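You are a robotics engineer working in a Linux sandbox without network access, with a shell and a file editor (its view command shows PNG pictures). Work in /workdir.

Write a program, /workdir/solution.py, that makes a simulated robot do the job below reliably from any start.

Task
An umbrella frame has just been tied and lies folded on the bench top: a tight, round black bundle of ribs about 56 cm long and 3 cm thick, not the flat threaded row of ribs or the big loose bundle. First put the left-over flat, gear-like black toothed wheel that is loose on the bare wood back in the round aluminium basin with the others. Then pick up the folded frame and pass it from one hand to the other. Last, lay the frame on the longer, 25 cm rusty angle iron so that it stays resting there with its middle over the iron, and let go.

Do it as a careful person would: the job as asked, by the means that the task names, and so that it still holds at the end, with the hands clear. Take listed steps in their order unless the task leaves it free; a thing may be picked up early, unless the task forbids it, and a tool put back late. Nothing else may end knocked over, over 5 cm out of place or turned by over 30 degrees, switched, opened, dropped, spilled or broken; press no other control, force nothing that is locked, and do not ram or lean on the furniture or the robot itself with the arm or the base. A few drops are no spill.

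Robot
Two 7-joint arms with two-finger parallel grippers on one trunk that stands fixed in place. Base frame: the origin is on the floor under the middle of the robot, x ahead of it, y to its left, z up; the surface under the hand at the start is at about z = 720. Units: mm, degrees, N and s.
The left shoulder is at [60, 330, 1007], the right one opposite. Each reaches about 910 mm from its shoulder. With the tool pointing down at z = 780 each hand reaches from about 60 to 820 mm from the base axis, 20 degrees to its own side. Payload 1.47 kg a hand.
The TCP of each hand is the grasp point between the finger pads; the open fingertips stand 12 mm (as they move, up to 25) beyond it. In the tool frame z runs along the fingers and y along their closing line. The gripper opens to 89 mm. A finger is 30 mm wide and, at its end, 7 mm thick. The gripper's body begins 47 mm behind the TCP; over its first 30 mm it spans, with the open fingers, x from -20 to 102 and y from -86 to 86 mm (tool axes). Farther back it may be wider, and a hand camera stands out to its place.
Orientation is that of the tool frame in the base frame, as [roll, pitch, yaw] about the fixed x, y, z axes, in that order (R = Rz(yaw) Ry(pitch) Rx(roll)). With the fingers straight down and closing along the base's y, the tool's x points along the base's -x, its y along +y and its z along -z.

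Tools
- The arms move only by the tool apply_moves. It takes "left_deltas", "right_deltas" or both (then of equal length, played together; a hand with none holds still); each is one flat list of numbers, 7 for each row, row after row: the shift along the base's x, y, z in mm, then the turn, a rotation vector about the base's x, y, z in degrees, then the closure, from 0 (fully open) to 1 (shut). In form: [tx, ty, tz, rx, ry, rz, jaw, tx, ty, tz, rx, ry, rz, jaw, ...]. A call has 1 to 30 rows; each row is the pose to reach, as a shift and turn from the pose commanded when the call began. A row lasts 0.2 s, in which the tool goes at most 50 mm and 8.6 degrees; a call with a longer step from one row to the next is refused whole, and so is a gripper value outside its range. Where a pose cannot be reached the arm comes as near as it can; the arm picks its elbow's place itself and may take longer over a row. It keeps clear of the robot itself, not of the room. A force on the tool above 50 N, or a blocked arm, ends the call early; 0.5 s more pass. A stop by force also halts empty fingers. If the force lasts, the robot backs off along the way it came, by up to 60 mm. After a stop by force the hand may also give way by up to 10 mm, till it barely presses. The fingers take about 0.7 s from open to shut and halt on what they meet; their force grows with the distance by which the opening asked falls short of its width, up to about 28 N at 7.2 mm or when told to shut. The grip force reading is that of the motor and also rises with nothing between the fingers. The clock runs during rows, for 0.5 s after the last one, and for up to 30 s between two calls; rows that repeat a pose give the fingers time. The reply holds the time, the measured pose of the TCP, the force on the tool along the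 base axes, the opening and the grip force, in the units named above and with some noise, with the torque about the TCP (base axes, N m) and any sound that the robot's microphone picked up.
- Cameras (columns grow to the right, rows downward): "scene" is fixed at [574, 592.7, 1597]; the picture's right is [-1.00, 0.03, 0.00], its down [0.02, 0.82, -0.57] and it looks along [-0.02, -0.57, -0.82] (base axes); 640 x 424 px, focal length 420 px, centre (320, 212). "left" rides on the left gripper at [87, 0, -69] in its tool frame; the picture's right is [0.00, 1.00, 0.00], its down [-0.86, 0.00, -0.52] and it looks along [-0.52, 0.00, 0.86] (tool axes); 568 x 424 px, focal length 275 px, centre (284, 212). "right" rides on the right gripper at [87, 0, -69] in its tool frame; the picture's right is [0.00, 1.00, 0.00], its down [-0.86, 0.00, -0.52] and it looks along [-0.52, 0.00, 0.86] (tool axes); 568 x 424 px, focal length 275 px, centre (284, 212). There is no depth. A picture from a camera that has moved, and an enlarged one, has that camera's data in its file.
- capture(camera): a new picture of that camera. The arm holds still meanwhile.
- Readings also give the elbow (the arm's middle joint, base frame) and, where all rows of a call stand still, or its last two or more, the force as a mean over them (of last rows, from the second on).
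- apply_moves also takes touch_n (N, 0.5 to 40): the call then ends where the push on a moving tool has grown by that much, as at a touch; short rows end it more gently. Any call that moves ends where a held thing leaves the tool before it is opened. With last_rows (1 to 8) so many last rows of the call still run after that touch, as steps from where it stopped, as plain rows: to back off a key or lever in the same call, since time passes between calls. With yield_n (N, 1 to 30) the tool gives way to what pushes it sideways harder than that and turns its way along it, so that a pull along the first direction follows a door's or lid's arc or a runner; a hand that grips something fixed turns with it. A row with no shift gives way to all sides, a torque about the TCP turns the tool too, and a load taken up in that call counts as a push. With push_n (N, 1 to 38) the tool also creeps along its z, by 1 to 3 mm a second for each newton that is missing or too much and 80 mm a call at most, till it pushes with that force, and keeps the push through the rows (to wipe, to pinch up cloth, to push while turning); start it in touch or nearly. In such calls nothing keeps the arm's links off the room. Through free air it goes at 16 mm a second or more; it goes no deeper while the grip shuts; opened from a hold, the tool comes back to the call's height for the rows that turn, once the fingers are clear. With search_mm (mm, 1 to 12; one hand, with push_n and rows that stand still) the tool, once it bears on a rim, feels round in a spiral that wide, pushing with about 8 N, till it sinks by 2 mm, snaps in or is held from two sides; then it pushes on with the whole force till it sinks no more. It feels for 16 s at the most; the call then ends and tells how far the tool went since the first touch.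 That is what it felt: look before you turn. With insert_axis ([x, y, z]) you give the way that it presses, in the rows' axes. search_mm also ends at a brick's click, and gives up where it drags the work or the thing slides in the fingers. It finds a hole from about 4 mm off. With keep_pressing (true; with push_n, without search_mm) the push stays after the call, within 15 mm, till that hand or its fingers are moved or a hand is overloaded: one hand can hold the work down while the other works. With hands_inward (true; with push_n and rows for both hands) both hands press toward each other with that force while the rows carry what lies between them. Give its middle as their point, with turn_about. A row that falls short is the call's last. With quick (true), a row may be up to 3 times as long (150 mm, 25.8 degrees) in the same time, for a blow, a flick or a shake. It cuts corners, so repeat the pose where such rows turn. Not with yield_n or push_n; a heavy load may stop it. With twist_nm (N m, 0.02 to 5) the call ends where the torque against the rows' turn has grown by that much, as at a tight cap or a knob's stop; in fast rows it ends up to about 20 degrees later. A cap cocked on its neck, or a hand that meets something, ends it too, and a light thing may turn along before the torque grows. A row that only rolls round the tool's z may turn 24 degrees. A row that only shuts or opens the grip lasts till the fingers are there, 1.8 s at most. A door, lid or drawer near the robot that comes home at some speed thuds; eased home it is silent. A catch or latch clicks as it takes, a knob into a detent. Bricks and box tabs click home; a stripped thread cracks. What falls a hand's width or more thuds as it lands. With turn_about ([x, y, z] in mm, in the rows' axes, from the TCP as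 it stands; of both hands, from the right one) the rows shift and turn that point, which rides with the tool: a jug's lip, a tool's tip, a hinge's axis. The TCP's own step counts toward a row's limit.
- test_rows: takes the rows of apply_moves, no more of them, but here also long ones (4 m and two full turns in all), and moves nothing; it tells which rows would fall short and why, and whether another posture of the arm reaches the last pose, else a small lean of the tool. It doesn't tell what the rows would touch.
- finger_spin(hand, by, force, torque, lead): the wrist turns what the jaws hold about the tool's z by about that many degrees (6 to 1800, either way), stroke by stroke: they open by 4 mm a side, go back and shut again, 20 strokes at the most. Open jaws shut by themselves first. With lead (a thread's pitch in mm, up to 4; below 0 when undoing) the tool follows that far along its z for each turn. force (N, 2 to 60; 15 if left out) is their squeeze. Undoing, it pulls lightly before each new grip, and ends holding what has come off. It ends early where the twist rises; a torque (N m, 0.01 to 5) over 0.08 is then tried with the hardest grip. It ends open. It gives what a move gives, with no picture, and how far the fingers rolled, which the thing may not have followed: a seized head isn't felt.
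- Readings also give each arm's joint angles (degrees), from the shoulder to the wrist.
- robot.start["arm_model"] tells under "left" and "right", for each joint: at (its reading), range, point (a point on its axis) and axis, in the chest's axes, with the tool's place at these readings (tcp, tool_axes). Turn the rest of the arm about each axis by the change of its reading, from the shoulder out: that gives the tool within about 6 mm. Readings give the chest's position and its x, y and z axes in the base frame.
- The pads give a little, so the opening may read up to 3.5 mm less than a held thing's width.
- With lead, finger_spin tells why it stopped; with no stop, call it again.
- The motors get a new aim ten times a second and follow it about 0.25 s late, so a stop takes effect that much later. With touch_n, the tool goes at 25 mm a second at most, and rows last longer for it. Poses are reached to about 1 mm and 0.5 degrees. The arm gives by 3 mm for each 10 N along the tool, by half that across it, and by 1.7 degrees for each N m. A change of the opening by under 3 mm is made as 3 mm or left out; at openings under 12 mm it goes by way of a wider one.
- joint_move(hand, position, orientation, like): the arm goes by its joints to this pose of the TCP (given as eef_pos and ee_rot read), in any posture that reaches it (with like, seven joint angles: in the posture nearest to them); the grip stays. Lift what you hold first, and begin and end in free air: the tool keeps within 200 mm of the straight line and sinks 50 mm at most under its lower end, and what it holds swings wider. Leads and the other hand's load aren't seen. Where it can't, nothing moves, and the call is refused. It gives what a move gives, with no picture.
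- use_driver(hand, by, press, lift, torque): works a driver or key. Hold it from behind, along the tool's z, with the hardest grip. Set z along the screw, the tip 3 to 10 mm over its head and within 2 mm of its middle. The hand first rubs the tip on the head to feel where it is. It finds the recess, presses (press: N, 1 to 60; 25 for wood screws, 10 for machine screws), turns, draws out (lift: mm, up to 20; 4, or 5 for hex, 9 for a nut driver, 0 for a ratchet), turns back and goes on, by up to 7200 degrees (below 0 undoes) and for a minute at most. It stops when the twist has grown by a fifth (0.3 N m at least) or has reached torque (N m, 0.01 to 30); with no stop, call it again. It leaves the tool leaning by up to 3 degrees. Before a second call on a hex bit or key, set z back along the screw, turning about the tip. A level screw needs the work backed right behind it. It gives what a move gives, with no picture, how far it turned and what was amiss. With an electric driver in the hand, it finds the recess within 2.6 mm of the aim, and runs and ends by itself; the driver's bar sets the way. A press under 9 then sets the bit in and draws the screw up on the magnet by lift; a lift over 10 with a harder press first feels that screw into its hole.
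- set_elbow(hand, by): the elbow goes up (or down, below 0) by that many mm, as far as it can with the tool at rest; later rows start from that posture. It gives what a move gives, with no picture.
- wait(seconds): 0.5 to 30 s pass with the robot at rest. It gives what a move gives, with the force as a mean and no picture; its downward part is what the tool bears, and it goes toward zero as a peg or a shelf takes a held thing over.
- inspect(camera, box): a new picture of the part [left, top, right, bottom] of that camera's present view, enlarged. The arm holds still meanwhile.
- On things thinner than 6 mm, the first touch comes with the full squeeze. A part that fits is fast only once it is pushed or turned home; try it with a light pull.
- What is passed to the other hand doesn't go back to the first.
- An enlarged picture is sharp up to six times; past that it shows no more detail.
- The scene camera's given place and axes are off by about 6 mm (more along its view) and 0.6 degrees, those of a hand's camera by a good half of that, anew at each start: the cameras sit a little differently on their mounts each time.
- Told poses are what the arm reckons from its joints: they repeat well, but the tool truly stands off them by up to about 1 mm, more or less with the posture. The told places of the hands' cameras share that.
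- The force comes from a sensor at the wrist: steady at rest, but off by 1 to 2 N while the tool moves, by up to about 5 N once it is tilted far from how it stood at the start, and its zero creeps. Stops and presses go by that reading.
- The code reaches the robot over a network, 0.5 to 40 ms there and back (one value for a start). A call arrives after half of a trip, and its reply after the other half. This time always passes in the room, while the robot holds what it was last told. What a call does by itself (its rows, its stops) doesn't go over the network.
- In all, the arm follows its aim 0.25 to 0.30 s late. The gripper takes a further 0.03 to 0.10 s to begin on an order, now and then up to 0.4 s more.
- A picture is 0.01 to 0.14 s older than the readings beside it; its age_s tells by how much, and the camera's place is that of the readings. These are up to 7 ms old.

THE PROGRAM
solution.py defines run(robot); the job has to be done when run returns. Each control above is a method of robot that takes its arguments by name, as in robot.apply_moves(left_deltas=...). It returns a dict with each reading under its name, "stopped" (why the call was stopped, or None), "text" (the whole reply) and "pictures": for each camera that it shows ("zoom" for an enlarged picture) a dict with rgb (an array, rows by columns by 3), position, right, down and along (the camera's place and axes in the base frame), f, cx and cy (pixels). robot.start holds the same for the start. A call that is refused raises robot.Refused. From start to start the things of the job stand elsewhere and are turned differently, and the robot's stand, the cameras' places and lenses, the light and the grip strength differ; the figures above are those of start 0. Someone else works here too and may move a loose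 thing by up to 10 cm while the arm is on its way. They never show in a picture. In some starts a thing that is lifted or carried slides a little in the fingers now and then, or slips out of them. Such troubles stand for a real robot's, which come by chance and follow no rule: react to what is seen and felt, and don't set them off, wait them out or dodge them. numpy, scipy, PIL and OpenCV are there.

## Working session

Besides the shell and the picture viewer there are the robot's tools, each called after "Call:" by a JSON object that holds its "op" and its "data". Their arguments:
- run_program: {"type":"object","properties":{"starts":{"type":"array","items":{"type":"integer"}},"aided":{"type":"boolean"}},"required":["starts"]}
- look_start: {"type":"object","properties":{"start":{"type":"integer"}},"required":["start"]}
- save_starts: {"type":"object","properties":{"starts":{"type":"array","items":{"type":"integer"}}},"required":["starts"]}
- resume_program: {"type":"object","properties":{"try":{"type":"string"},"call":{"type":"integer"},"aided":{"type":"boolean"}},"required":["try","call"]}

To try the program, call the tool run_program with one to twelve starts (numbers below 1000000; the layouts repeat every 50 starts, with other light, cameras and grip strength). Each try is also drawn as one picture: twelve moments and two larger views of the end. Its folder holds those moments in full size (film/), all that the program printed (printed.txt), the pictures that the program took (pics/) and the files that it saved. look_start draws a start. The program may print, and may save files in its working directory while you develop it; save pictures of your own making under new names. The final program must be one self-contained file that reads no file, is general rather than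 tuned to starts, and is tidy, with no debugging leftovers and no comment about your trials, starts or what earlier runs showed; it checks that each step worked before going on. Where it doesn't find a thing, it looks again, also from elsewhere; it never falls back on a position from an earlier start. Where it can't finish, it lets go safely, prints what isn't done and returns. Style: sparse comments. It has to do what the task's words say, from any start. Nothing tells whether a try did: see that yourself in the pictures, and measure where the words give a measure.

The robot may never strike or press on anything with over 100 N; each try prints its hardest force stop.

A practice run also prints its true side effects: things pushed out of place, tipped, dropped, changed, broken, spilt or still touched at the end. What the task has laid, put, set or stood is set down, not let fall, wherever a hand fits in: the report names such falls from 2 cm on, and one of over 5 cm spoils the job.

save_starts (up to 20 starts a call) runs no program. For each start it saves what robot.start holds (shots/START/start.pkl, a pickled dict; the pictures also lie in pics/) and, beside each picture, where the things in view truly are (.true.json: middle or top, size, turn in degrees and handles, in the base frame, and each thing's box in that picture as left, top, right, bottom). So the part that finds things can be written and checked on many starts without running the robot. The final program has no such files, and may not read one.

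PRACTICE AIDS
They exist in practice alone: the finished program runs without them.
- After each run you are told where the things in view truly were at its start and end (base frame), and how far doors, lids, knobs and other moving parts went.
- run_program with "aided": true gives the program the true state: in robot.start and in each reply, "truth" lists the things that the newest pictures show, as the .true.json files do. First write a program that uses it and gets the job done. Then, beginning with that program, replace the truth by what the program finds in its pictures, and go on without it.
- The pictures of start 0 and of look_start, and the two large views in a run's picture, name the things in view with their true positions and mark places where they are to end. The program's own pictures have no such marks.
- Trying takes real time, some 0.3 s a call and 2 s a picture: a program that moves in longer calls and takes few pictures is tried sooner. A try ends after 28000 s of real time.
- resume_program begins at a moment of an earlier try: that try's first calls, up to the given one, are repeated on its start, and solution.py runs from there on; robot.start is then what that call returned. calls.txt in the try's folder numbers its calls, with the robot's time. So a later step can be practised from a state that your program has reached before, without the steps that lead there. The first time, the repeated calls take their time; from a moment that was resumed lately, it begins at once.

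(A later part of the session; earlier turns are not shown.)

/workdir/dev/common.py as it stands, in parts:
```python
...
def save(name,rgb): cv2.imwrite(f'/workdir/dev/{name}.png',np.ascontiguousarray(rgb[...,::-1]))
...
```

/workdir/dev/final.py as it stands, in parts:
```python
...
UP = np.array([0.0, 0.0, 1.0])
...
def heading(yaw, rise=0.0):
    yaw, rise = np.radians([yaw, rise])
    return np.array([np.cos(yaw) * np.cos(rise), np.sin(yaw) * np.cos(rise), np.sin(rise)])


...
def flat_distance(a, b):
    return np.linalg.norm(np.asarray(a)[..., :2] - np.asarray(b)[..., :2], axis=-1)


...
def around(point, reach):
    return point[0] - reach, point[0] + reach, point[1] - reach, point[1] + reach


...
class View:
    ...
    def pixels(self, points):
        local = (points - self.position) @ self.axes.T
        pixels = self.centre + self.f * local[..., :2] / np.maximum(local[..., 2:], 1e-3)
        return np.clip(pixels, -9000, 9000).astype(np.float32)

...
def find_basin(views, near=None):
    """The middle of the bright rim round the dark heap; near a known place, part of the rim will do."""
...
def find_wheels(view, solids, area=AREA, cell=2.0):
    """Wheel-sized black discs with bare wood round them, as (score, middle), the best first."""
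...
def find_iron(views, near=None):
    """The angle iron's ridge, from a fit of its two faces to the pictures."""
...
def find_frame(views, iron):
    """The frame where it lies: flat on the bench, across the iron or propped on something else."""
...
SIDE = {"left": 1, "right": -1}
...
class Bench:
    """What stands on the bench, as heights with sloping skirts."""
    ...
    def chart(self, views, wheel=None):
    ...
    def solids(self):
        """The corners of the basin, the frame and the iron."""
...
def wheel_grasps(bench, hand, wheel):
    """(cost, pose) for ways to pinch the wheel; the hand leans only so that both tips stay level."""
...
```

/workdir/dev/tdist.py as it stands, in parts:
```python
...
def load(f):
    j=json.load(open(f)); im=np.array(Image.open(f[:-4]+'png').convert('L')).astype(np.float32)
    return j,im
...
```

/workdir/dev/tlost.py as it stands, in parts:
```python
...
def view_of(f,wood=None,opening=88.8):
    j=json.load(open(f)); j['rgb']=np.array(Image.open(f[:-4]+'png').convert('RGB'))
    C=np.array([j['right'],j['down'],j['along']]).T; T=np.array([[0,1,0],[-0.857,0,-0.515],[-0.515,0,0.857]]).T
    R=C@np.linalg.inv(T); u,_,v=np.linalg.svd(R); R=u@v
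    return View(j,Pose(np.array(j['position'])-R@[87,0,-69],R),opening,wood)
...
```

```bash
cd /workdir; cat dev/p4_job.py; cat dev/p9_debug.py; cat dev/mk.sh
```

```text
# ---------------------------------------------------------------- the job

CARRY = BENCH + FRAME_R + 62
TURNING = {"left": np.array([480.0, -60.0, CARRY]), "right": np.array([520.0, -270.0, CARRY])}
SURVEYS = [{"left": (360, 80, 1100), "right": (360, -340, 1100)},
           {"left": (590, 150, 1050), "right": (610, -270, 1050)},
           {"left": (520, -30, 1050), "right": (560, -480, 1050)},
           {"left": (400, 330, 1100), "right": (400, -110, 1100)}]
PARKING = {hand: lookout(hand, (320, 520 * SIDE[hand], 1050)) for hand in SIDE}


def same_height(known):
    def prior(rod):
        sign = np.sign(rod.axis @ known.axis)
        return [(rod.middle[2] - known.middle[2] + end * (sign * rod.axis[2] - known.axis[2])) / 2
                for end in (-FRAME_HALF, FRAME_HALF)]
    return prior


def has_moved(before, now):
    return flat_distance(before.middle, now.middle) > 16 or abs(before.axis @ now.axis) < 0.997


def between_pads(rod, pose):
    """The held frame in the tool's axes."""
    grip = to_tool(rod, pose)
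    return Rod(grip.middle * [1, 0, 1], unit(grip.axis * [1, 0, 1]))


def pinch_point(grip):
    return grip.middle - grip.middle[0] / grip.axis[0] * grip.axis


def middle_over(rod, iron, margin):
    offset = rod.middle - iron.middle
    return abs(offset @ iron.axis) < IRON_HALF - 25 and abs(np.cross(iron.axis, offset)[2]) < margin


class Job:
    def __init__(self, robot):
        self.arms = Arms(robot)
        self.bench = Bench()
        self.wheel = self.wheel_grip = self.lost_at = self.grip = None
        self.lookalikes = []
        self.todo = ["the wheel is not in the basin", "the frame is not passed over", "the frame is not on the iron"]

    def survey(self, wanted):
        """Looks over the bench from more and more places until wanted() holds."""
        arms, bench, views = self.arms, self.bench, []
        for number, places in enumerate(SURVEYS):
            for hand in sorted(SIDE, key=lambda hand: SIDE[hand] * (arms.pose(hand).point[1] - places[hand][1])):
                arms.swing(hand, lookout(hand, places[hand]), opening=89)
            views += [arms.look(hand) for hand in SIDE]
            if number == 0:
                continue
            basin = find_basin(views)
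            bench.basin = bench.basin if basin is None else basin
            bench.iron = find_iron(views) or bench.iron and find_iron(views, bench.iron.middle)
            bench.frame = find_frame(views, bench.iron)
            if bench.basin is None:
                continue
            sightings = [found for view in views for found in find_wheels(view, bench.solids())]
            self.wheel = self.likely_wheel(sightings, self.lost_at, 180)
            if self.wheel is not None and not self.lookalikes:
                self.lookalikes = [middle for _, middle in sightings if flat_distance(middle, self.wheel) > 40]
            bench.chart(views, self.wheel)
            if wanted():
                return True
        return False

    def skim(self, hand, goals, outline, margin, **things):
        """Poses through the goals, raised as far as outline(pose) needs to pass over the things on the bench."""
        arms = self.arms
        poses = arms.path(hand, goals, 20, 5)
        levels = []
        for pose in poses:
            points = outline(pose)
            tops = np.minimum(self.bench.height(points, **things), BENCH + BASIN_H + 8)
            levels.append(pose.point[2] + max((tops - points[:, 2]).max() + margin, 0))
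        levels = np.maximum.accumulate(levels)
        for k in range(len(levels) - 1, 0, -1):
            levels[k - 1] = max(levels[k - 1], levels[k] - 15)
        here = arms.pose(hand)
        rise = arms.path(hand, [raised(here, levels[0] - poses[0].point[2])], 15, 5)
        return rise + [raised(pose, level - pose.point[2]) for pose, level in zip(poses, levels)]

    # The wheel

    def likely_wheel(self, sightings, expected, leeway):
        """The best sighting; a fainter one will do near the expected place, but not if it was there all along."""
        best, wheel = 0.75, None
        for score, middle in sightings:
            if any(flat_distance(middle, other) < 20 for other in self.lookalikes):
                score -= 0.15
            elif expected is not None and flat_distance(middle, expected) < leeway:
                score += 0.3
            if score > best:
                best, wheel = score, middle
        return wheel

    def holds_wheel(self, hand):
        return self.arms.jaw[hand] == 1 and 7 < self.arms.width(hand) < 30

    def return_wheel(self):
        """Done when the wheel has left the hand over the basin and none is seen on the bench."""
        arms, bench, delivered = self.arms, self.bench, False
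        self.survey(lambda: self.wheel is not None and bench.frame and bench.iron)
        for _ in range(7):
            if self.wheel is None:
                break
            hand = min(SIDE, key=lambda hand: 2 * least_cost(wheel_grasps(bench, hand, self.wheel))
                       + min(20, least_cost(basin_poses(bench, hand))))
            arms.swing(OTHER[hand], PARKING[OTHER[hand]])
            taken = self.take_wheel(hand)
            placed = taken and self.set_wheel_down(hand)
            self.lost_at = None if placed else arms.pose(hand).point
            self.survey(lambda: bench.frame and bench.iron and (placed or self.wheel is not None))
            if taken:
                delivered = placed or self.wheel is None and flat_distance(self.lost_at, bench.basin) < BASIN_R + 30
        if self.wheel is not None:
            raise Failure("the wheel could not be moved")
        if not delivered:
            raise Failure("no loose wheel or no basin in sight")

    def sight_wheel(self, hand):
        """Looks for the wheel under the hand, then from higher up."""
        for lift in (0, 110):
            if lift:
                self.arms.move(hand, raised(self.arms.pose(hand), lift))
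            view = self.arms.look(hand)
            sightings = find_wheels(view, self.bench.solids(), around(self.wheel, 170), 1.0)
            wheel = self.likely_wheel(sightings, self.wheel, 25)
            if wheel is not None:
                self.wheel = wheel
                self.bench.chart([view], wheel)
                return True
        return False

    def take_wheel(self, hand):
        arms = self.arms
        for _ in range(6):
            aim = self.wheel
            option = arms.choose(hand, wheel_grasps(self.bench, hand, aim))
            if option is None:
                return False
            pose = option[1]
            arrived = arms.hover(hand, raised(pose, 45), WHEEL_OPENING)
            if not self.sight_wheel(hand):
                return False
            if flat_distance(aim, self.wheel) > 14 or not arrived:
                continue
            pose = Pose(pose.point + self.wheel - aim, pose.axes)
            arms.move(hand, raised(pose, 20))
            arms.feel(hand, pose, 4)
            if arms.pose(hand).point[2] < pose.point[2] + 4:
                arms.set_fingers(hand, 0)
            if self.holds_wheel(hand) and arms.move(hand, raised(pose, 12), step=8) and self.holds_wheel(hand):
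                self.wheel_grip = to_tool(Rod(self.wheel, UP), pose)
                return True
            arms.move(hand, raised(pose, 45), opening=WHEEL_OPENING, step=15)
        return False

    def set_wheel_down(self, hand):
        """Sets the wheel on the heap or, failing that, where the other hand can get it; True for the heap."""
        arms, bench = self.arms, self.bench

        def outline(pose):
            return np.vstack([hand_outline(pose, opening) for opening in (24, 70)])

        def route(option):
            return self.skim(hand, [option[1]], outline, 14)

        for _ in range(4):
            option = arms.choose(hand, basin_poses(bench, hand), route)
            if option is None:
                break
            arrived = arms.follow(hand, route(option))
            hollows = self.sight_heap(hand) if self.holds_wheel(hand) else None
            if not self.holds_wheel(hand):
                return False
            if not (arrived and hollows):
                continue
            option = arms.choose(hand, release_poses(hand, arms.pose(hand), self.wheel_grip, hollows))
            if option:
                # Pressed pieces would spring out of the basin, so the wheel is never pushed into the heap.
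                arms.move(hand, raised(option[1], 20), step=20)
                if not arms.feel(hand, option[1], 1.5, step=2):
                    arms.draw_back(hand, 5)
                return self.release(hand)
        option = arms.choose(hand, relay_poses(bench, hand), route)
        if option:
            arms.follow(hand, route(option))
        self.put_down(hand)
        return False

    def sight_heap(self, hand):
        """The heap's hollows, from close pictures; None if the basin isn't where it was."""
        arms, bench = self.arms, self.bench
        here, aim, views = raised(arms.pose(hand), 20), bench.basin, []
        for aside in (40, 0, -40):
            arms.move(hand, Pose(here.point + aside * here.axes[:, 1], here.axes), step=20)
            views.append(arms.look(hand))
        basin = find_basin(views, aim)
        if basin is None:
            arms.move(hand, drawn_in(hand, raised(here, 160), REACH - 10))
            basin = find_basin([arms.look(hand)], aim)
            arms.move(hand, here)
        if basin is not None and flat_distance(basin, aim) < 25:
            middle = (aim + basin) / 2
            return find_hollows(views[:2], middle) + find_hollows(views[1:], middle) + [(BASIN_H, middle)]
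        bench.basin = aim if basin is None else basin
        return None

    def put_down(self, hand):
        """Lowers what the hand holds until it rests on the bench, and lets go."""
        arms = self.arms
        here = arms.pose(hand)
        if arms.width(hand) > 7:
            arms.feel(hand, raised(here, BENCH - 2 - lowest_tip(here, arms.width(hand))), 2, step=2)
        self.release(hand)

    def release(self, hand):
        """Opens the fingers more and more as they rise, so that they plough nothing; False if they were empty."""
        held = self.arms.width(hand) > 7
        self.arms.set_fingers(hand, 34)
        for rise, opening in ((7, 34), (8, 50), (36, 89)):
            self.arms.draw_back(hand, rise, opening)
        return held

    # The frame

    def holds_frame(self, hand):
        return self.arms.jaw[hand] == 1 and 18 < self.arms.width(hand) < 34

    def take_frame(self, hand, passing):
        arms, bench, watcher = self.arms, self.bench, OTHER[hand]
        for _ in range(5):
            option = arms.choose(hand, frame_grasps(bench, hand, passing))
            if option is None:
                return False
            pose, aim = option[1], bench.frame
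            self.watch(watcher, aim, pose.point)
            arms.hover(hand, raised(pose, 45), FRAME_OPENING)
            views = [arms.look(hand), arms.look(watcher)]
            sighting = fit_frame(views, aim, same_height(aim), leeway=130)
            if sighting is None:
                return False
            bench.frame = sighting.rod
            if has_moved(aim, bench.frame) or not arms.is_at(hand, raised(pose, 45)):
                continue
            # The near picture tells best where the frame's line is, the earlier ones where its middle is.
            line = (fit_frame(views[:1], bench.frame, same_height(aim), leeway=24) or sighting).rod
            slide = (0.7 * aim.middle + 0.3 * bench.frame.middle - line.middle) @ line.axis
            bench.frame = Rod(line.middle + slide * line.axis, line.axis)
            now = to_tool(bench.frame, pose)
            turned = Rotation.from_rotvec([0, 0, np.arctan(now.axis[1] / now.axis[0])]).as_matrix()
            pose = Pose(pose.point + pinch_point(now)[1] * pose.axes[:, 1], pose.axes @ turned)
            arms.move(hand, raised(pose, 30))
            arms.feel(hand, pose, 4)
            if arms.pose(hand).point[2] < pose.point[2] + 4:
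                arms.set_fingers(hand, 0)
            if self.holds_frame(hand):
                self.grip = between_pads(bench.frame, arms.pose(hand))
                return True
            arms.set_fingers(hand, FRAME_OPENING)
            arms.move(hand, raised(pose, 45))
        return False

    def watch(self, hand, rod, working):
        option = self.arms.choose(hand, watching_poses(hand, rod, working))
        self.arms.swing(hand, option[1] if option else PARKING[hand], opening=89)

    def measure_grip(self, hand, view):
        """Updates how the frame lies in the hand from another camera's picture, and gives its place."""
        pose, grip = self.arms.pose(hand), self.grip

        def pinched(rod):
            held = to_tool(rod, pose)
            pinch = pinch_point(held)
            return [pinch[1] / 2, held.axis[1] * 100, (pinch[2] - pinch_point(grip)[2]) / 4,
                    (held.middle - grip.middle) @ grip.axis / 7]

        sighting = fit_frame([view], from_tool(grip, pose), pinched, leeway=90)
        if sighting:
            self.grip = between_pads(sighting.rod, pose)
        return from_tool(self.grip, pose)

    def carrying(self, hand, rod, roll=0.0):
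        """The way to take the held frame over rod's place; a wide turn is made level, over the open bench."""
        arms = self.arms
        goals = [holding_pose(self.grip, rod, roll)]
        if arms.turn_to(hand, goals[0]) > 30:
            goals[:0] = [holding_pose(self.grip, Rod(TURNING[hand], heading(bearing(axis))))
                         for axis in (from_tool(self.grip, arms.pose(hand)).axis, rod.axis)]
        return self.skim(hand, goals, lambda pose: frame_outline(from_tool(self.grip, pose)), 28, frame=False)

    def carry(self, hand, rod, roll=0.0):
        return self.arms.follow(hand, self.carrying(hand, rod, roll)) and self.holds_frame(hand)

    def present(self, hand, toward):
        """Holds the frame level and square in front of the robot, close to where it is."""
        middle = from_tool(self.grip, self.arms.pose(hand)).middle
        rod = Rod(np.array([*np.clip(middle[:2], [390, -230], [520, -110]), CARRY]), np.array([0.0, toward, 0.0]))
        self.carry(hand, rod)
        return self.holds_frame(hand)

    def pass_frame(self, giver):
        arms, taker = self.arms, OTHER[giver]
        away = np.array([0.0, 120.0 * SIDE[taker], 0.0])
        for _ in range(4):
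            if not self.present(giver, SIDE[taker]):
                return False
            self.watch(taker, from_tool(self.grip, arms.pose(giver)), arms.pose(giver).point)
            rod = self.measure_grip(giver, arms.look(taker))
            if abs(elevation(rod.axis)) > 4 or not self.holds_frame(giver):
                continue
            pose = gripping_pose(Rod(rod.middle, -rod.axis), max(GRIP_OFFSET, 2 * GRIP_OFFSET + self.grip.middle[0]))
            beside = Pose(pose.point + away + 150 * UP, pose.axes)
            arms.swing(taker, beside)
            if arms.move(taker, raised(pose, 50), opening=FRAME_OPENING + 12) and self.holds_frame(giver):
                arms.feel(taker, pose, 3, step=5)
                if arms.is_at(taker, pose):
                    arms.set_fingers(taker, 0)
            if self.holds_frame(taker):
                self.grip = between_pads(rod, arms.pose(taker))
                arms.set_fingers(giver, FRAME_OPENING + 12)
                passed, here = self.holds_frame(taker), arms.pose(giver)
                arms.move(giver, raised(here, 60), Pose(here.point - away + 200 * UP, here.axes))
                return passed
            arms.set_fingers(taker, FRAME_OPENING + 12)
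            arms.move(taker, raised(pose, 50), beside)
        return False

    def hand_over(self):
        """Gets the frame into the hand that is better placed to lay it, by way of the other."""
        bench = self.bench
        for _ in range(5):
            if not (bench.frame and bench.iron):
                raise Failure("no frame or no iron in sight")
            taker = min(SIDE, key=lambda hand: flat_distance(SHOULDERS[hand], bench.iron.middle))
            if self.take_frame(OTHER[taker], True) and self.pass_frame(OTHER[taker]):
                return taker
            self.let_go()
            self.survey(lambda: bench.frame and bench.iron)
        raise Failure("the frame could not be passed")

    def lay_frame(self, hand):
        arms, bench, watcher = self.arms, self.bench, OTHER[hand]

        def laid(option, lift):
            rest = resting_rod(bench.iron, *option[2])
            return Rod(rest.middle + lift * UP, option[3] * rest.axis), option[4]

        def route(option):
            return self.carrying(hand, *laid(option, 35))

        for _ in range(5):
            if not self.holds_frame(hand):
                return
            option = arms.choose(hand, lay_options(bench, hand, self.grip), route)
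            if option is None:
                raise Failure("the iron is out of reach")
            aim = bench.iron
            self.watch(watcher, laid(option, 0)[0], option[1].point)
            if not self.carry(hand, *laid(option, 35)):
                continue
            view = arms.look(watcher)
            self.measure_grip(hand, view)
            bench.iron = find_iron([view], aim.middle) or aim
            if has_moved(aim, bench.iron):
                continue
            bench.iron = Rod((aim.middle + bench.iron.middle) / 2, aim.axis)
            pose = holding_pose(self.grip, *laid(option, 0))
            if not (arms.move(hand, raised(pose, 15), step=15, turn=3) and self.holds_frame(hand)):
                continue
            arms.feel(hand, raised(pose, -12), 2.5, step=2)
            if not self.holds_frame(hand):
                return
            rod = self.measure_grip(hand, arms.look(watcher))
            if middle_over(rod, bench.iron, 18) and abs(rod.middle[2] - laid(option, 0)[0].middle[2]) < 12:
                arms.set_fingers(hand, 40)
                arms.draw_back(hand, 50)
                return
            arms.move(hand, raised(arms.pose(hand), 35), step=15)

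    def frame_rests(self):
        frame, iron = self.bench.frame, self.bench.iron
        return over_ridge(frame, iron) and middle_over(frame, iron, 22) and abs(frame.axis @ iron.axis) < 0.87

    def rest_frame(self, hand):
        """From here on only the receiving hand touches the frame."""
        bench = self.bench
        for _ in range(5):
            if self.holds_frame(hand) or self.take_frame(hand, False):
                self.lay_frame(hand)
            self.let_go()
            if not self.survey(lambda: bench.frame and bench.iron):
                raise Failure("no frame or no iron in sight")
            if self.frame_rests():
                return
        raise Failure("the frame does not stay on the iron")

    def let_go(self):
        """Sets down whatever a hand still holds."""
        for hand in SIDE:
            if self.arms.jaw[hand] == 1:
                if self.grip is not None and self.holds_frame(hand):
                    self.present(hand, np.copysign(1, from_tool(self.grip, self.arms.pose(hand)).axis[1]))
                self.put_down(hand)

    def run(self):
        self.return_wheel()
        self.todo.pop(0)
        taker = self.hand_over()
        self.todo.pop(0)
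        self.rest_frame(taker)


def run(robot):
    job = Job(robot)
    try:
        job.run()
    except Exception as trouble:
        print(f"Stopped ({trouble}): {'; '.join(job.todo)}.")
        with suppress(robot.Refused):
            job.let_go()


# ---- debugging wrapper (dev only)
import functools, traceback, sys
np.set_printoptions(precision=1, suppress=True, linewidth=200)
_T={}; _LOG=[]
def _p(*a): _LOG.append(' '.join(str(x) for x in a).replace('array',''))
def _tf():
    t=_T.get('folded umbrella frame')
    return t and (t['centre'],t['yaw'],t['tilt'],t['foot_top_z'])
def _fmt(v):
    if isinstance(v,Rod): return 'Rod(%s y%.1f e%.1f)'%(v.middle,bearing(v.axis),elevation(v.axis))
    if isinstance(v,Pose): return 'Pose(%s %s)'%(v.point,Rotation.from_matrix(v.axes).as_euler('xyz',degrees=True).round())
    if isinstance(v,(tuple,list)): return '('+' '.join(_fmt(x) for x in v)+')'
    if isinstance(v,float): return '%.2f'%v
    if isinstance(v,View): return 'view'
    if callable(v): return 'fn'
    return str(v)
class _Spy:
    def __init__(s,r): s._r=r; s.start=r.start; s.Refused=r.Refused; s.n=0; s.clock=0
    def __getattr__(s,name):
        f=getattr(s._r,name)
        def call(**kw):
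            s.n+=1
            try: r=f(**kw)
            except s.Refused as e: _p('   REFUSED',name,e); raise
            s.clock=r.get('clock',s.clock)
            if name=='capture':
                for t in r.get('truth',[]): _T[t['name']]=t
            if r.get('stopped'): _p('   #%d stop'%s.n,('touch' if 'as much as was asked' in r['stopped'] else r['stopped'][:160]),r.get('left_eef_pos'),r.get('right_eef_pos'),r.get('left_grip_width'),r.get('right_grip_width'))
            for k in r:
                if 'short' in k or ('reach' in k and 'every row' not in k) or 'sound' in k or 'heard' in k: _p('   #%d'%s.n,name,k,str(r[k])[:150])
            return r
        return call
def _trace(cls,name,extra=None):
    f=getattr(cls,name)
    @functools.wraps(f)
    def g(self,*a,**k):
        r=f(self,*a,**k)
        _p('#%d t%.0f'%(_S.n,_S.clock),name,_fmt([x for x in a if not isinstance(x,list)]),'->',_fmt(r),extra(self,*a) if extra else '')
        return r
    setattr(cls,name,g)
_trace(Arms,'choose'); _trace(Arms,'set_fingers',lambda a,h,*_:a.width(h))
_trace(Arms,'hover',lambda a,h,*_:np.array(a.state[h+'_joint angles']).round())
_trace(Job,'carry',lambda j,h,*_:(np.array(j.arms.state[h+'_joint angles']).round(),j.arms.width(h)))
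_sw=Arms.swing
def _swing(self,hand,goal,opening=None):
    r=_sw(self,hand,goal,opening)
    if not r or abs(self.state[hand+'_joint angles'][2])>25: _p('#%d'%_S.n,'swing',hand,_fmt(goal),r,np.array(self.state[hand+'_joint angles']).round())
    return r
Arms.swing=_swing
_trace(Job,'survey',lambda j,*a:_fmt(('wheel',j.wheel,'basin',j.bench.basin,'frame',j.bench.frame,'iron',j.bench.iron,'front',j.bench.front)))
_trace(Job,'sight_wheel',lambda j,*a:(j.wheel,_T.get('fallen notch',{}).get('centre')))
for _n in ('take_wheel','set_wheel_down','pass_frame','lay_frame'): _trace(Job,_n)
_trace(Job,'release',lambda j,h,*a:j.arms.pose(h).point-j.bench.basin*[1,1,0])
_fh=find_hollows
def find_hollows(v,b):
    r=_fh(v,b); m=min(r,key=lambda x:x[0]) if r else None
    _p('hollows',b,len(r),m and ('%.1f'%m[0],m[1]-b),'median %.1f'%np.median([x[0] for x in r]) if r else ''); return r
_trace(Job,'take_frame',lambda j,*a:_fmt((j.bench.frame,j.grip,_tf())))
_trace(Job,'measure_grip',lambda j,h,*a:_fmt((j.grip,_tf())))
for _n in ('frame_rests',):
    if hasattr(Job,_n): _trace(Job,_n,lambda j,*a:_fmt((j.bench.frame,j.bench.iron,_tf())))
_jr=Job.run
def _jrun(self):
    global _J
    _J=self
    try: _jr(self)
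    except Failure: raise
    except Exception: _p(traceback.format_exc()); print(traceback.format_exc()[-600:]); raise
Job.run=_jrun
_run=run
def run(robot):
    global _S
    _S=_Spy(robot)
    try: _run(_S)
    except Exception: _p(traceback.format_exc()); print(traceback.format_exc()[-600:])
    f,i,w,b=(_T.get(n) for n in ('folded umbrella frame','angle iron rest','fallen notch','aluminium basin'))
    if f and i:
        d=np.array(f['centre'])-i['centre']
        m='END across %.1f along %.1f z %.0f skew %.0f tilt %s'%(d@heading(i['yaw']+90),d@heading(i['yaw']),f['centre'][2],wrap(2*(f['yaw']-i['yaw']-90))/2,f['tilt'])+(' wheel r %.0f z %.0f'%(flat_distance(w['centre'],b['centre']),w['centre'][2]) if w and b else '')
        _p(m); print(m)
    open('log.txt','w').write('\n'.join(_LOG)+'\n')
cd /workdir/dev
cat p1_vision.py p2_plan.py p3_arms.py p4_job.py > final.py
if [ "$1" = final ]; then cp final.py ../solution.py; else cat final.py p9_debug.py $1 > ../solution.py; fi
python3 -c "import ast;ast.parse(open('/workdir/solution.py').read())"
```

View /workdir/runs/038_start37/film.png

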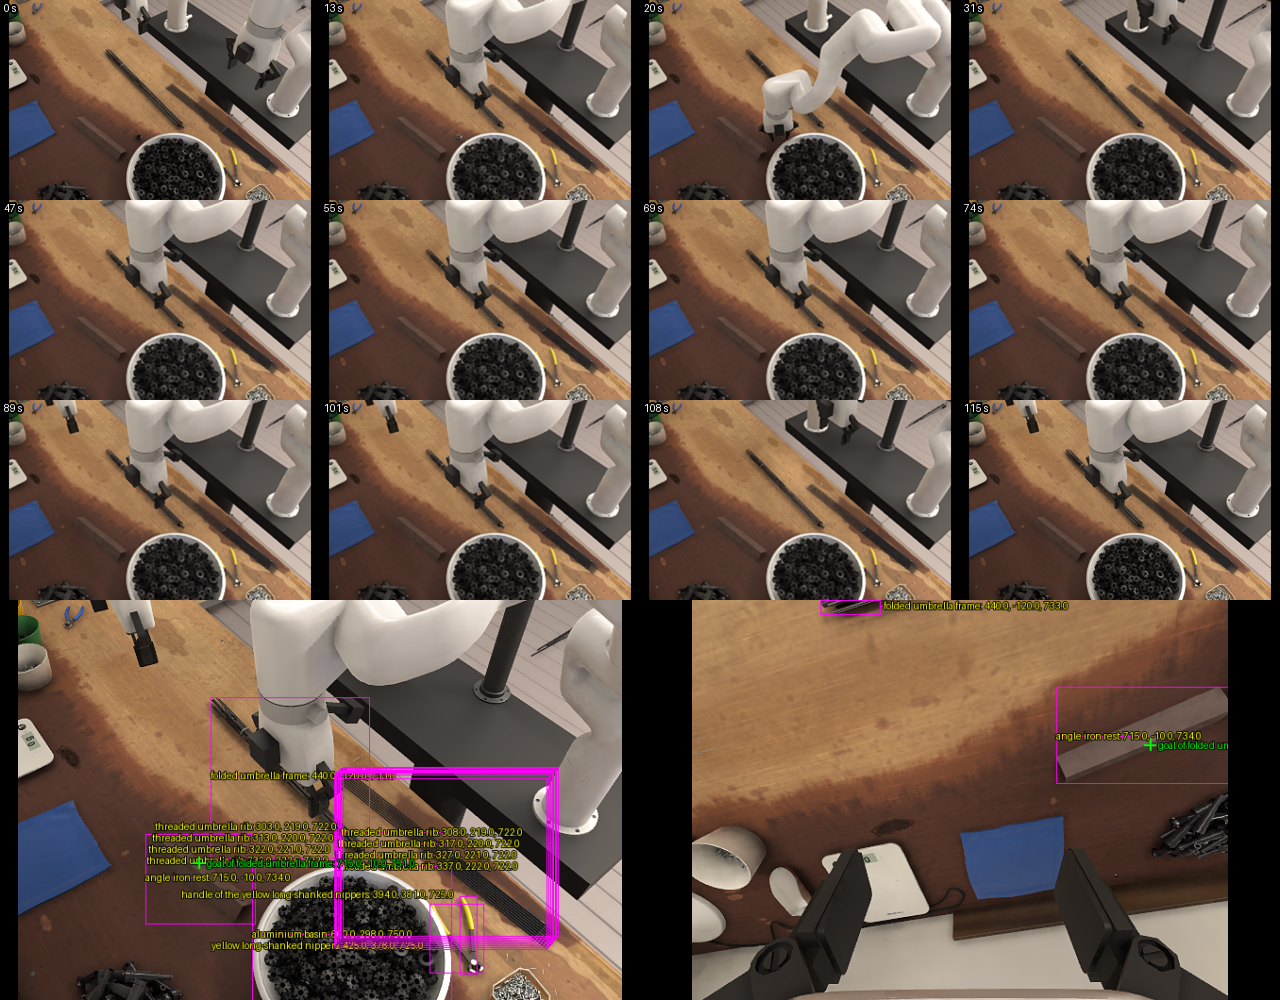

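```bash
cd /workdir; python3 -c "
from PIL import Image
fs=['008_left','014_left','021_left','024_left','029_left','033_left']
ims=[Image.open('runs/038_start37/pics/%s.png'%f) for f in fs]
W=Image.new('RGB',(568*3,424*2))
for i,im in enumerate(ims): W.paste(im,(568*(i%3),424*(i//3)))
W.save('dev/v37.png')
"; for f in 014 021 024; do cat runs/038_start37/pics/${f}_left.json | tr -d ' \n'; echo; done; cat dev/tlost.py
```

```text
{"position":[549.8,10.7,860.9],"right":[-0.8664,0.4993,0.0006],"down":[0.4278,0.7418,0.5165],"along":[0.2575,0.4479,-0.8562],"f":275.4,"cx":284.0,"cy":212.0,"age_s":0.022}
{"position":[549.5,9.8,859.9],"right":[-0.8664,0.4993,-0.0003],"down":[0.4274,0.742,0.5165],"along":[0.2581,0.4474,-0.8563],"f":275.4,"cx":284.0,"cy":212.0,"age_s":0.016}
{"position":[548.9,9.9,970.7],"right":[-0.8662,0.4996,-0.0014],"down":[0.4273,0.7421,0.5164],"along":[0.2591,0.4468,-0.8564],"f":275.4,"cx":284.0,"cy":212.0,"age_s":0.025}
import json,sys,glob,numpy as np,cv2
from PIL import Image
exec(open('final.py').read())
def view_of(f,wood=None,opening=88.8):
    j=json.load(open(f)); j['rgb']=np.array(Image.open(f[:-4]+'png').convert('RGB'))
    C=np.array([j['right'],j['down'],j['along']]).T; T=np.array([[0,1,0],[-0.857,0,-0.515],[-0.515,0,0.857]]).T
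    R=C@np.linalg.inv(T); u,_,v=np.linalg.svd(R); R=u@v
    return View(j,Pose(np.array(j['position'])-R@[87,0,-69],R),opening,wood)
def run_views(d,last):
    fs=sorted(f for f in glob.glob(d+'/pics/*.json') if not f.split('/')[-1].startswith('000'))
    wood={h:view_of([f for f in fs if h in f][0]).wood for h in ('left','right')}
    return fs[-last:],[view_of(f,wood['left' if 'left' in f else 'right']) for f in fs[-last:]]
if __name__=='__main__':
    fs,views=run_views('../runs/037_start205',8)
    np.set_printoptions(precision=1,suppress=True)
    def low(rod): return [(rod.middle[2]+e*rod.axis[2]-BENCH-26)/40 for e in (-280,280)]
    pts=plane(26,4.0); true=Rod(np.array([538,-176,760.]),heading(180,6))
    T=[]
    for f,v in zip(fs,views):
        cov=v.thin_black(pts,4.0)[0]
        score,at,yaw=best_bar(cov,4.0,560,18,(8,17),(1,0))
        s=fit_frame(views,Rod(pts[at],heading(yaw)),low) if score>0.25 else None
        tr=trace_frame(v,true,24)
        print(f[-14:],round(score,2),pts[at],yaw,s and (s.rod.middle,round(bearing(s.rod.axis)),round(elevation(s.rod.axis)),round(s.length),s.has_end),'| true',tr and (tr[0][:,0],tr[1]))
    ims=[np.array(Image.open(f[:-4]+'png').convert('RGB')) for f in fs[:4]]
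    Image.fromarray(np.vstack([np.hstack(ims[:2]),np.hstack(ims[2:])])).save('lost.png')
```

View /workdir/dev/v37.png

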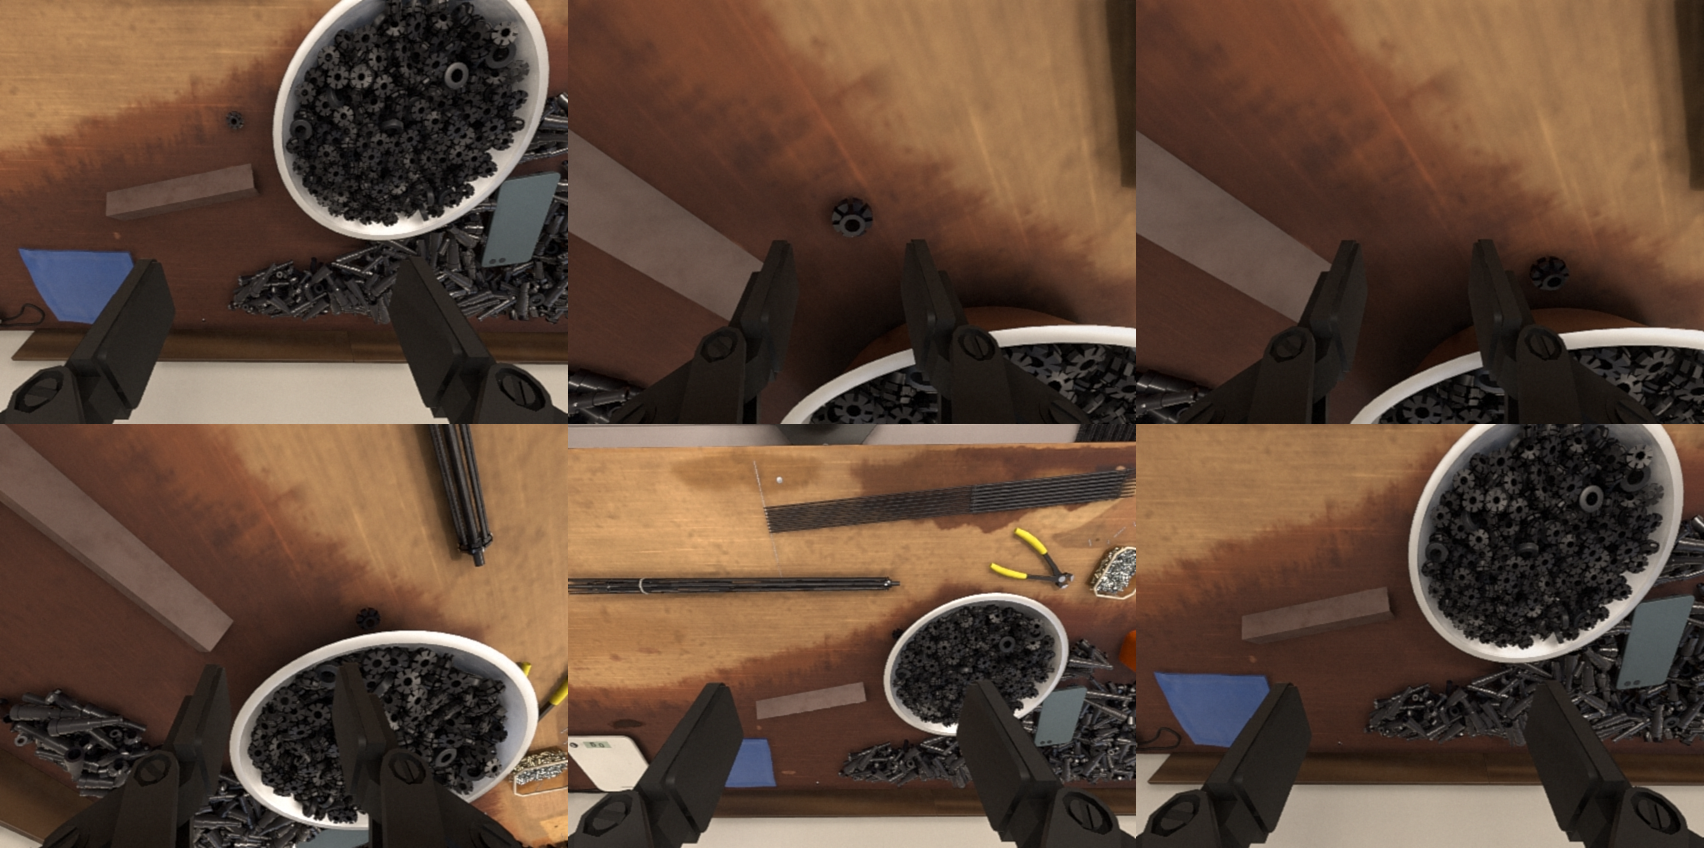

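```bash
cd /workdir/dev
cat > t37.py <<'E'
exec(open('tlost.py').read().split("if __name__")[0])
np.set_printoptions(precision=1,suppress=True)
d='../runs/038_start37/pics/'
wood={h:view_of(d+f).wood for h,f in (('left','003_left.json'),('right','004_right.json'))}
def V(n,op=88.8): return view_of(d+n+'.json',wood['left' if 'left' in n else 'right'],op)
def ray(v,u,w,z):
    r=np.array([(u-v.centre[0])/v.f,(w-v.centre[1])/v.f,1])@v.axes
    return v.position+r*(z-v.position[2])/r[2]
views=[V(n) for n in ('003_left','004_right','008_left','009_right')]
b=Bench(); b.basin=find_basin(views); b.iron=find_iron(views); b.frame=find_frame(views,b.iron); b.chart(views)
print(b.basin,b.iron,b.frame)
v14,v21,v24=V('014_left',46),V('021_left',46),V('024_left',46)
for v,(u,w) in ((v14,(284,217)),(v21,(413,272)),(v24,(368,195))):
    p=ray(v,u,w,726.5); print(p,flat_distance(p,[600,298]),flat_distance(p,b.basin))
    print('   ',[(round(s,2),m) for s,m in find_wheels(v,b.solids(),around(p,170),1.0)])
for n in ('029_left','030_right','033_left','034_right'):
    print(n,[(round(s,2),m) for s,m in find_wheels(V(n),b.solids())])
w=ray(v21,413,272,726.5)
for h in SIDE:
    o=sorted(wheel_grasps(b,h,w),key=lambda x:x[0]); print(h,len(o),[(round(c,1),Rotation.from_matrix(p.axes).as_euler('xyz',degrees=True).round()) for c,p in o[:4]])
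E
python3 t37.py
```

```text
[592. 296. 780.] Rod(middle=array([714. , -10.6, 748. ]), axis=array([-0.2,  1. ,  0. ])) Rod(middle=array([ 440.1, -120.6,  733.1]), axis=array([-0.,  1.,  0.]))
[591.8  84.4 726.5] 213.79314413177252 211.63671034491244
    [(0.99, array([592.8,  84.6, 726.5]))]
[539.6 161.6 726.5] 149.23886595142724 144.3165300742751
    [(0.33, array([533.7, 158.8, 726.5]))]
[540.  162.7 726.5] 147.96338231415302 143.04010658142428
    [(0.93, array([540.2, 162.9, 726.5]))]
029_left [(0.63, array([430.9, 430.5, 726.5])), (0.59, array([536.9, 164.3, 726.5])), (0.47, array([338.3, -30.5, 726.5])), (0.37, array([612.2, 595.5, 726.5]))]
030_right [(0.37, array([ 998.7, -832.1,  726.5])), (0.37, array([969.4,  50.6, 726.5])), (0.36, array([ 776.9, -433.2,  726.5])), (0.36, array([355.7, -49.6, 726.5]))]
033_left [(0.39, array([ 985.4, -368.5,  726.5])), (0.37, array([974.7,  50.2, 726.5]))]
034_right [(0.47, array([969.9,  49.7, 726.5])), (0.43, array([ 782.2, -432.5,  726.5])), (0.34, array([ 981.4, -376.8,  726.5])), (0.31, array([ 762.7, -715.9,  726.5]))]
left 0 []
right 0 []
```

```bash
cd /workdir/dev; cat > t37b.py <<'E'
exec(open('t37.py').read().split("views=[V")[0])
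v=V('021_left',46)
im=np.array(Image.open(d+'021_left.png').convert('RGB')).astype(float)
im=np.clip((im/255)**0.5*330,0,255).astype(np.uint8)
im=cv2.resize(im,None,fx=3,fy=3,interpolation=cv2.INTER_CUBIC)
c=np.array([600,298,720.])
for r,h,col in ((120,0,(255,0,0)),(130,0,(0,255,0)),(140,0,(0,0,255)),(160,60,(255,255,0))):
    P=np.array([c+r*heading(a)+h*UP for a in range(180,320,2)])
    for p in v.pixels(P): cv2.circle(im,(int((p[0]+.5)*3),int((p[1]+.5)*3)),2,col,-1)
Image.fromarray(im[650:,500:]).save('v37.png')
E
python3 t37b.py; python3 -c "
import json
for t in json.load(open('/workdir/shots/0/pics/000_scene.true.json')) if 0 else []: print(t)
"; ls ../shots/0 ../shots/0/pics; cat e_mix.py
```

```text
../shots/0:
pics
start.pkl

../shots/0/pics:
000_left.json
000_left.png
000_left.true.json
000_right.json
000_right.png
000_right.true.json
000_scene.json
000_scene.png
000_scene.true.json
# dev only: drop the wheel on its way, and spoil what is believed about basin, frame and iron
import random
_real=_Spy.__getattr__
_D={'done':False,'seeded':False}
def _seed():
    if not _D['seeded']: _D['seeded']=True; random.seed(int(sum(_S.start['left_eef_pos'])*10)+SEED)
def _off(): _seed(); return heading(random.uniform(0,360))*random.uniform(55,100)
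def _ga(s,name):
    f=_real(s,name)
    if name!='apply_moves': return f
    def call(**kw):
        key=[k for k in kw if k.endswith('_deltas')][0]; hand=key.split('_')[0]; rows=np.array(kw[key]).reshape(-1,7)
        if DROP and not _D['done'] and _J.grip is None and _J.holds_wheel(hand) and rows[0,6]==1 and len(rows)>10 and 'touch_n' not in kw:
            _seed(); _D['done']=True; m=max(2,int(len(rows)*random.uniform(.25,.75)))
            f(**{key:rows[:m].ravel().tolist()})
            f(**{key:[0,0,0,0,0,0,.6]*2})
            r=dict(f(**{key:[0,0,0,0,0,0,1]*4})); r['stopped']='INJECTED drop'
            _p('   INJECTED',hand,m,len(rows),r[hand+'_eef_pos'],r[hand+'_ee_rot']); return r
        return f(**kw)
    return call
_Spy.__getattr__=_ga
def _once(name,spoil,skip=0):
    f=getattr(Job,name); st={'n':0}
    def g(self,*a):
        st['n']+=1
        if st['n']==skip+1: spoil(self.bench)
        return f(self,*a)
    setattr(Job,name,g)
def _sb(b): b.basin=b.basin+_off(); _p('   SPOILT basin',b.basin)
def _sf(b): b.frame=Rod(b.frame.middle+_off(),heading(bearing(b.frame.axis)+random.uniform(-8,8))); _p('   SPOILT frame',_fmt(b.frame))
def _si(b): b.iron=Rod(b.iron.middle+_off(),heading(bearing(b.iron.axis)+random.uniform(-15,15))); _p('   SPOILT iron',_fmt(b.iron))
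SEED=0; DROP=True
_once('set_wheel_down',_sb,1 if DROP else 0); _once('take_frame',_sf); _once('lay_frame',_si)
```

View /workdir/dev/v37.png

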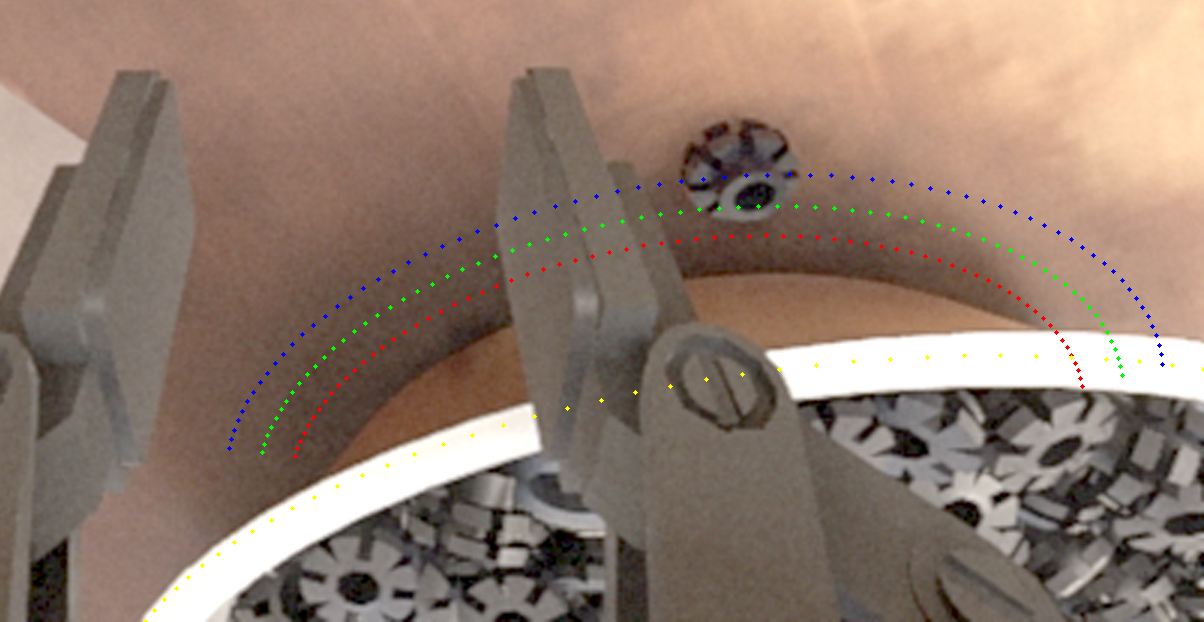

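```bash
cd /workdir/dev; cp -r ../dev ../dev_bak_ctx6 2>/dev/null; python3 - <<'E'
import json,glob,numpy as np
out=[]
for s in range(30):
    T={}
    for f in glob.glob('../shots/%d/pics/*.true.json'%s):
        j=json.load(open(f)); j=j if isinstance(j,list) else j.get('things',j)
        for t in j: T[t['name']]=t
    w,b=T.get('fallen notch'),T.get('aluminium basin')
    if w and b:
        k='centre' if 'centre' in w else 'middle'
        d=np.array(w[k][:2])-b[k][:2]; out.append((round(np.hypot(*d)),round(np.degrees(np.arctan2(d[1],d[0]))),s,tuple(map(round,b[k][:2]))))
for o in sorted(out): print(o)
E
sed -n 1,30p sm.py
```

```text
(225, -151, 15, (600, 298))
(233, -62, 28, (550, 248))
(259, -48, 8, (650, 298))
(262, -93, 4, (600, 248))
(262, -82, 29, (650, 248))
(273, -81, 13, (600, 298))
(273, -61, 14, (650, 198))
(291, -134, 5, (600, 248))
(295, -94, 19, (550, 248))
(315, -105, 26, (600, 198))
(316, -130, 7, (650, 248))
(319, -133, 18, (600, 298))
(319, -91, 12, (600, 248))
(329, -64, 24, (600, 198))
(333, -106, 21, (650, 248))
(333, -99, 3, (600, 248))
(339, -95, 22, (550, 298))
(344, -92, 2, (550, 298))
(356, -109, 6, (600, 248))
(360, -75, 27, (550, 198))
(363, -88, 10, (600, 198))
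(364, -126, 25, (550, 248))
(365, -75, 20, (600, 298))
(387, -72, 0, (650, 248))
(392, -71, 1, (550, 248))
(395, -96, 11, (650, 248))
(402, -106, 23, (550, 198))
(414, -105, 9, (550, 198))
(431, -93, 17, (550, 198))
(440, -95, 16, (600, 298))
import sys,glob,re
# summary of the notable events in a batch
for d in sorted(glob.glob(f'/workdir/runs/{sys.argv[1]}_start*'),key=lambda p:int(p.split('start')[1])):
    L=open(d+'/log.txt').read().splitlines()
    n=lambda k:sum(k in l for l in L)
    print(d.split('/')[-1],'surveys',n(' survey '),'wheel tries',n('sight_wheel'),'takes',n(' take_frame'),'measures',n('measure_grip'),'|',L[-1][:90] if L[-1].startswith('END') else '')
    for l in L:
        if any(k in l for k in ('REFUSED','left the tool','heard','reach','short',' swing ','Traceback','Error')) or ('stop ' in l and 'touch' not in l) or ('-> False' in l) or ('choose' in l and '-> None' in l): print('     ',l.strip()[:190])
```

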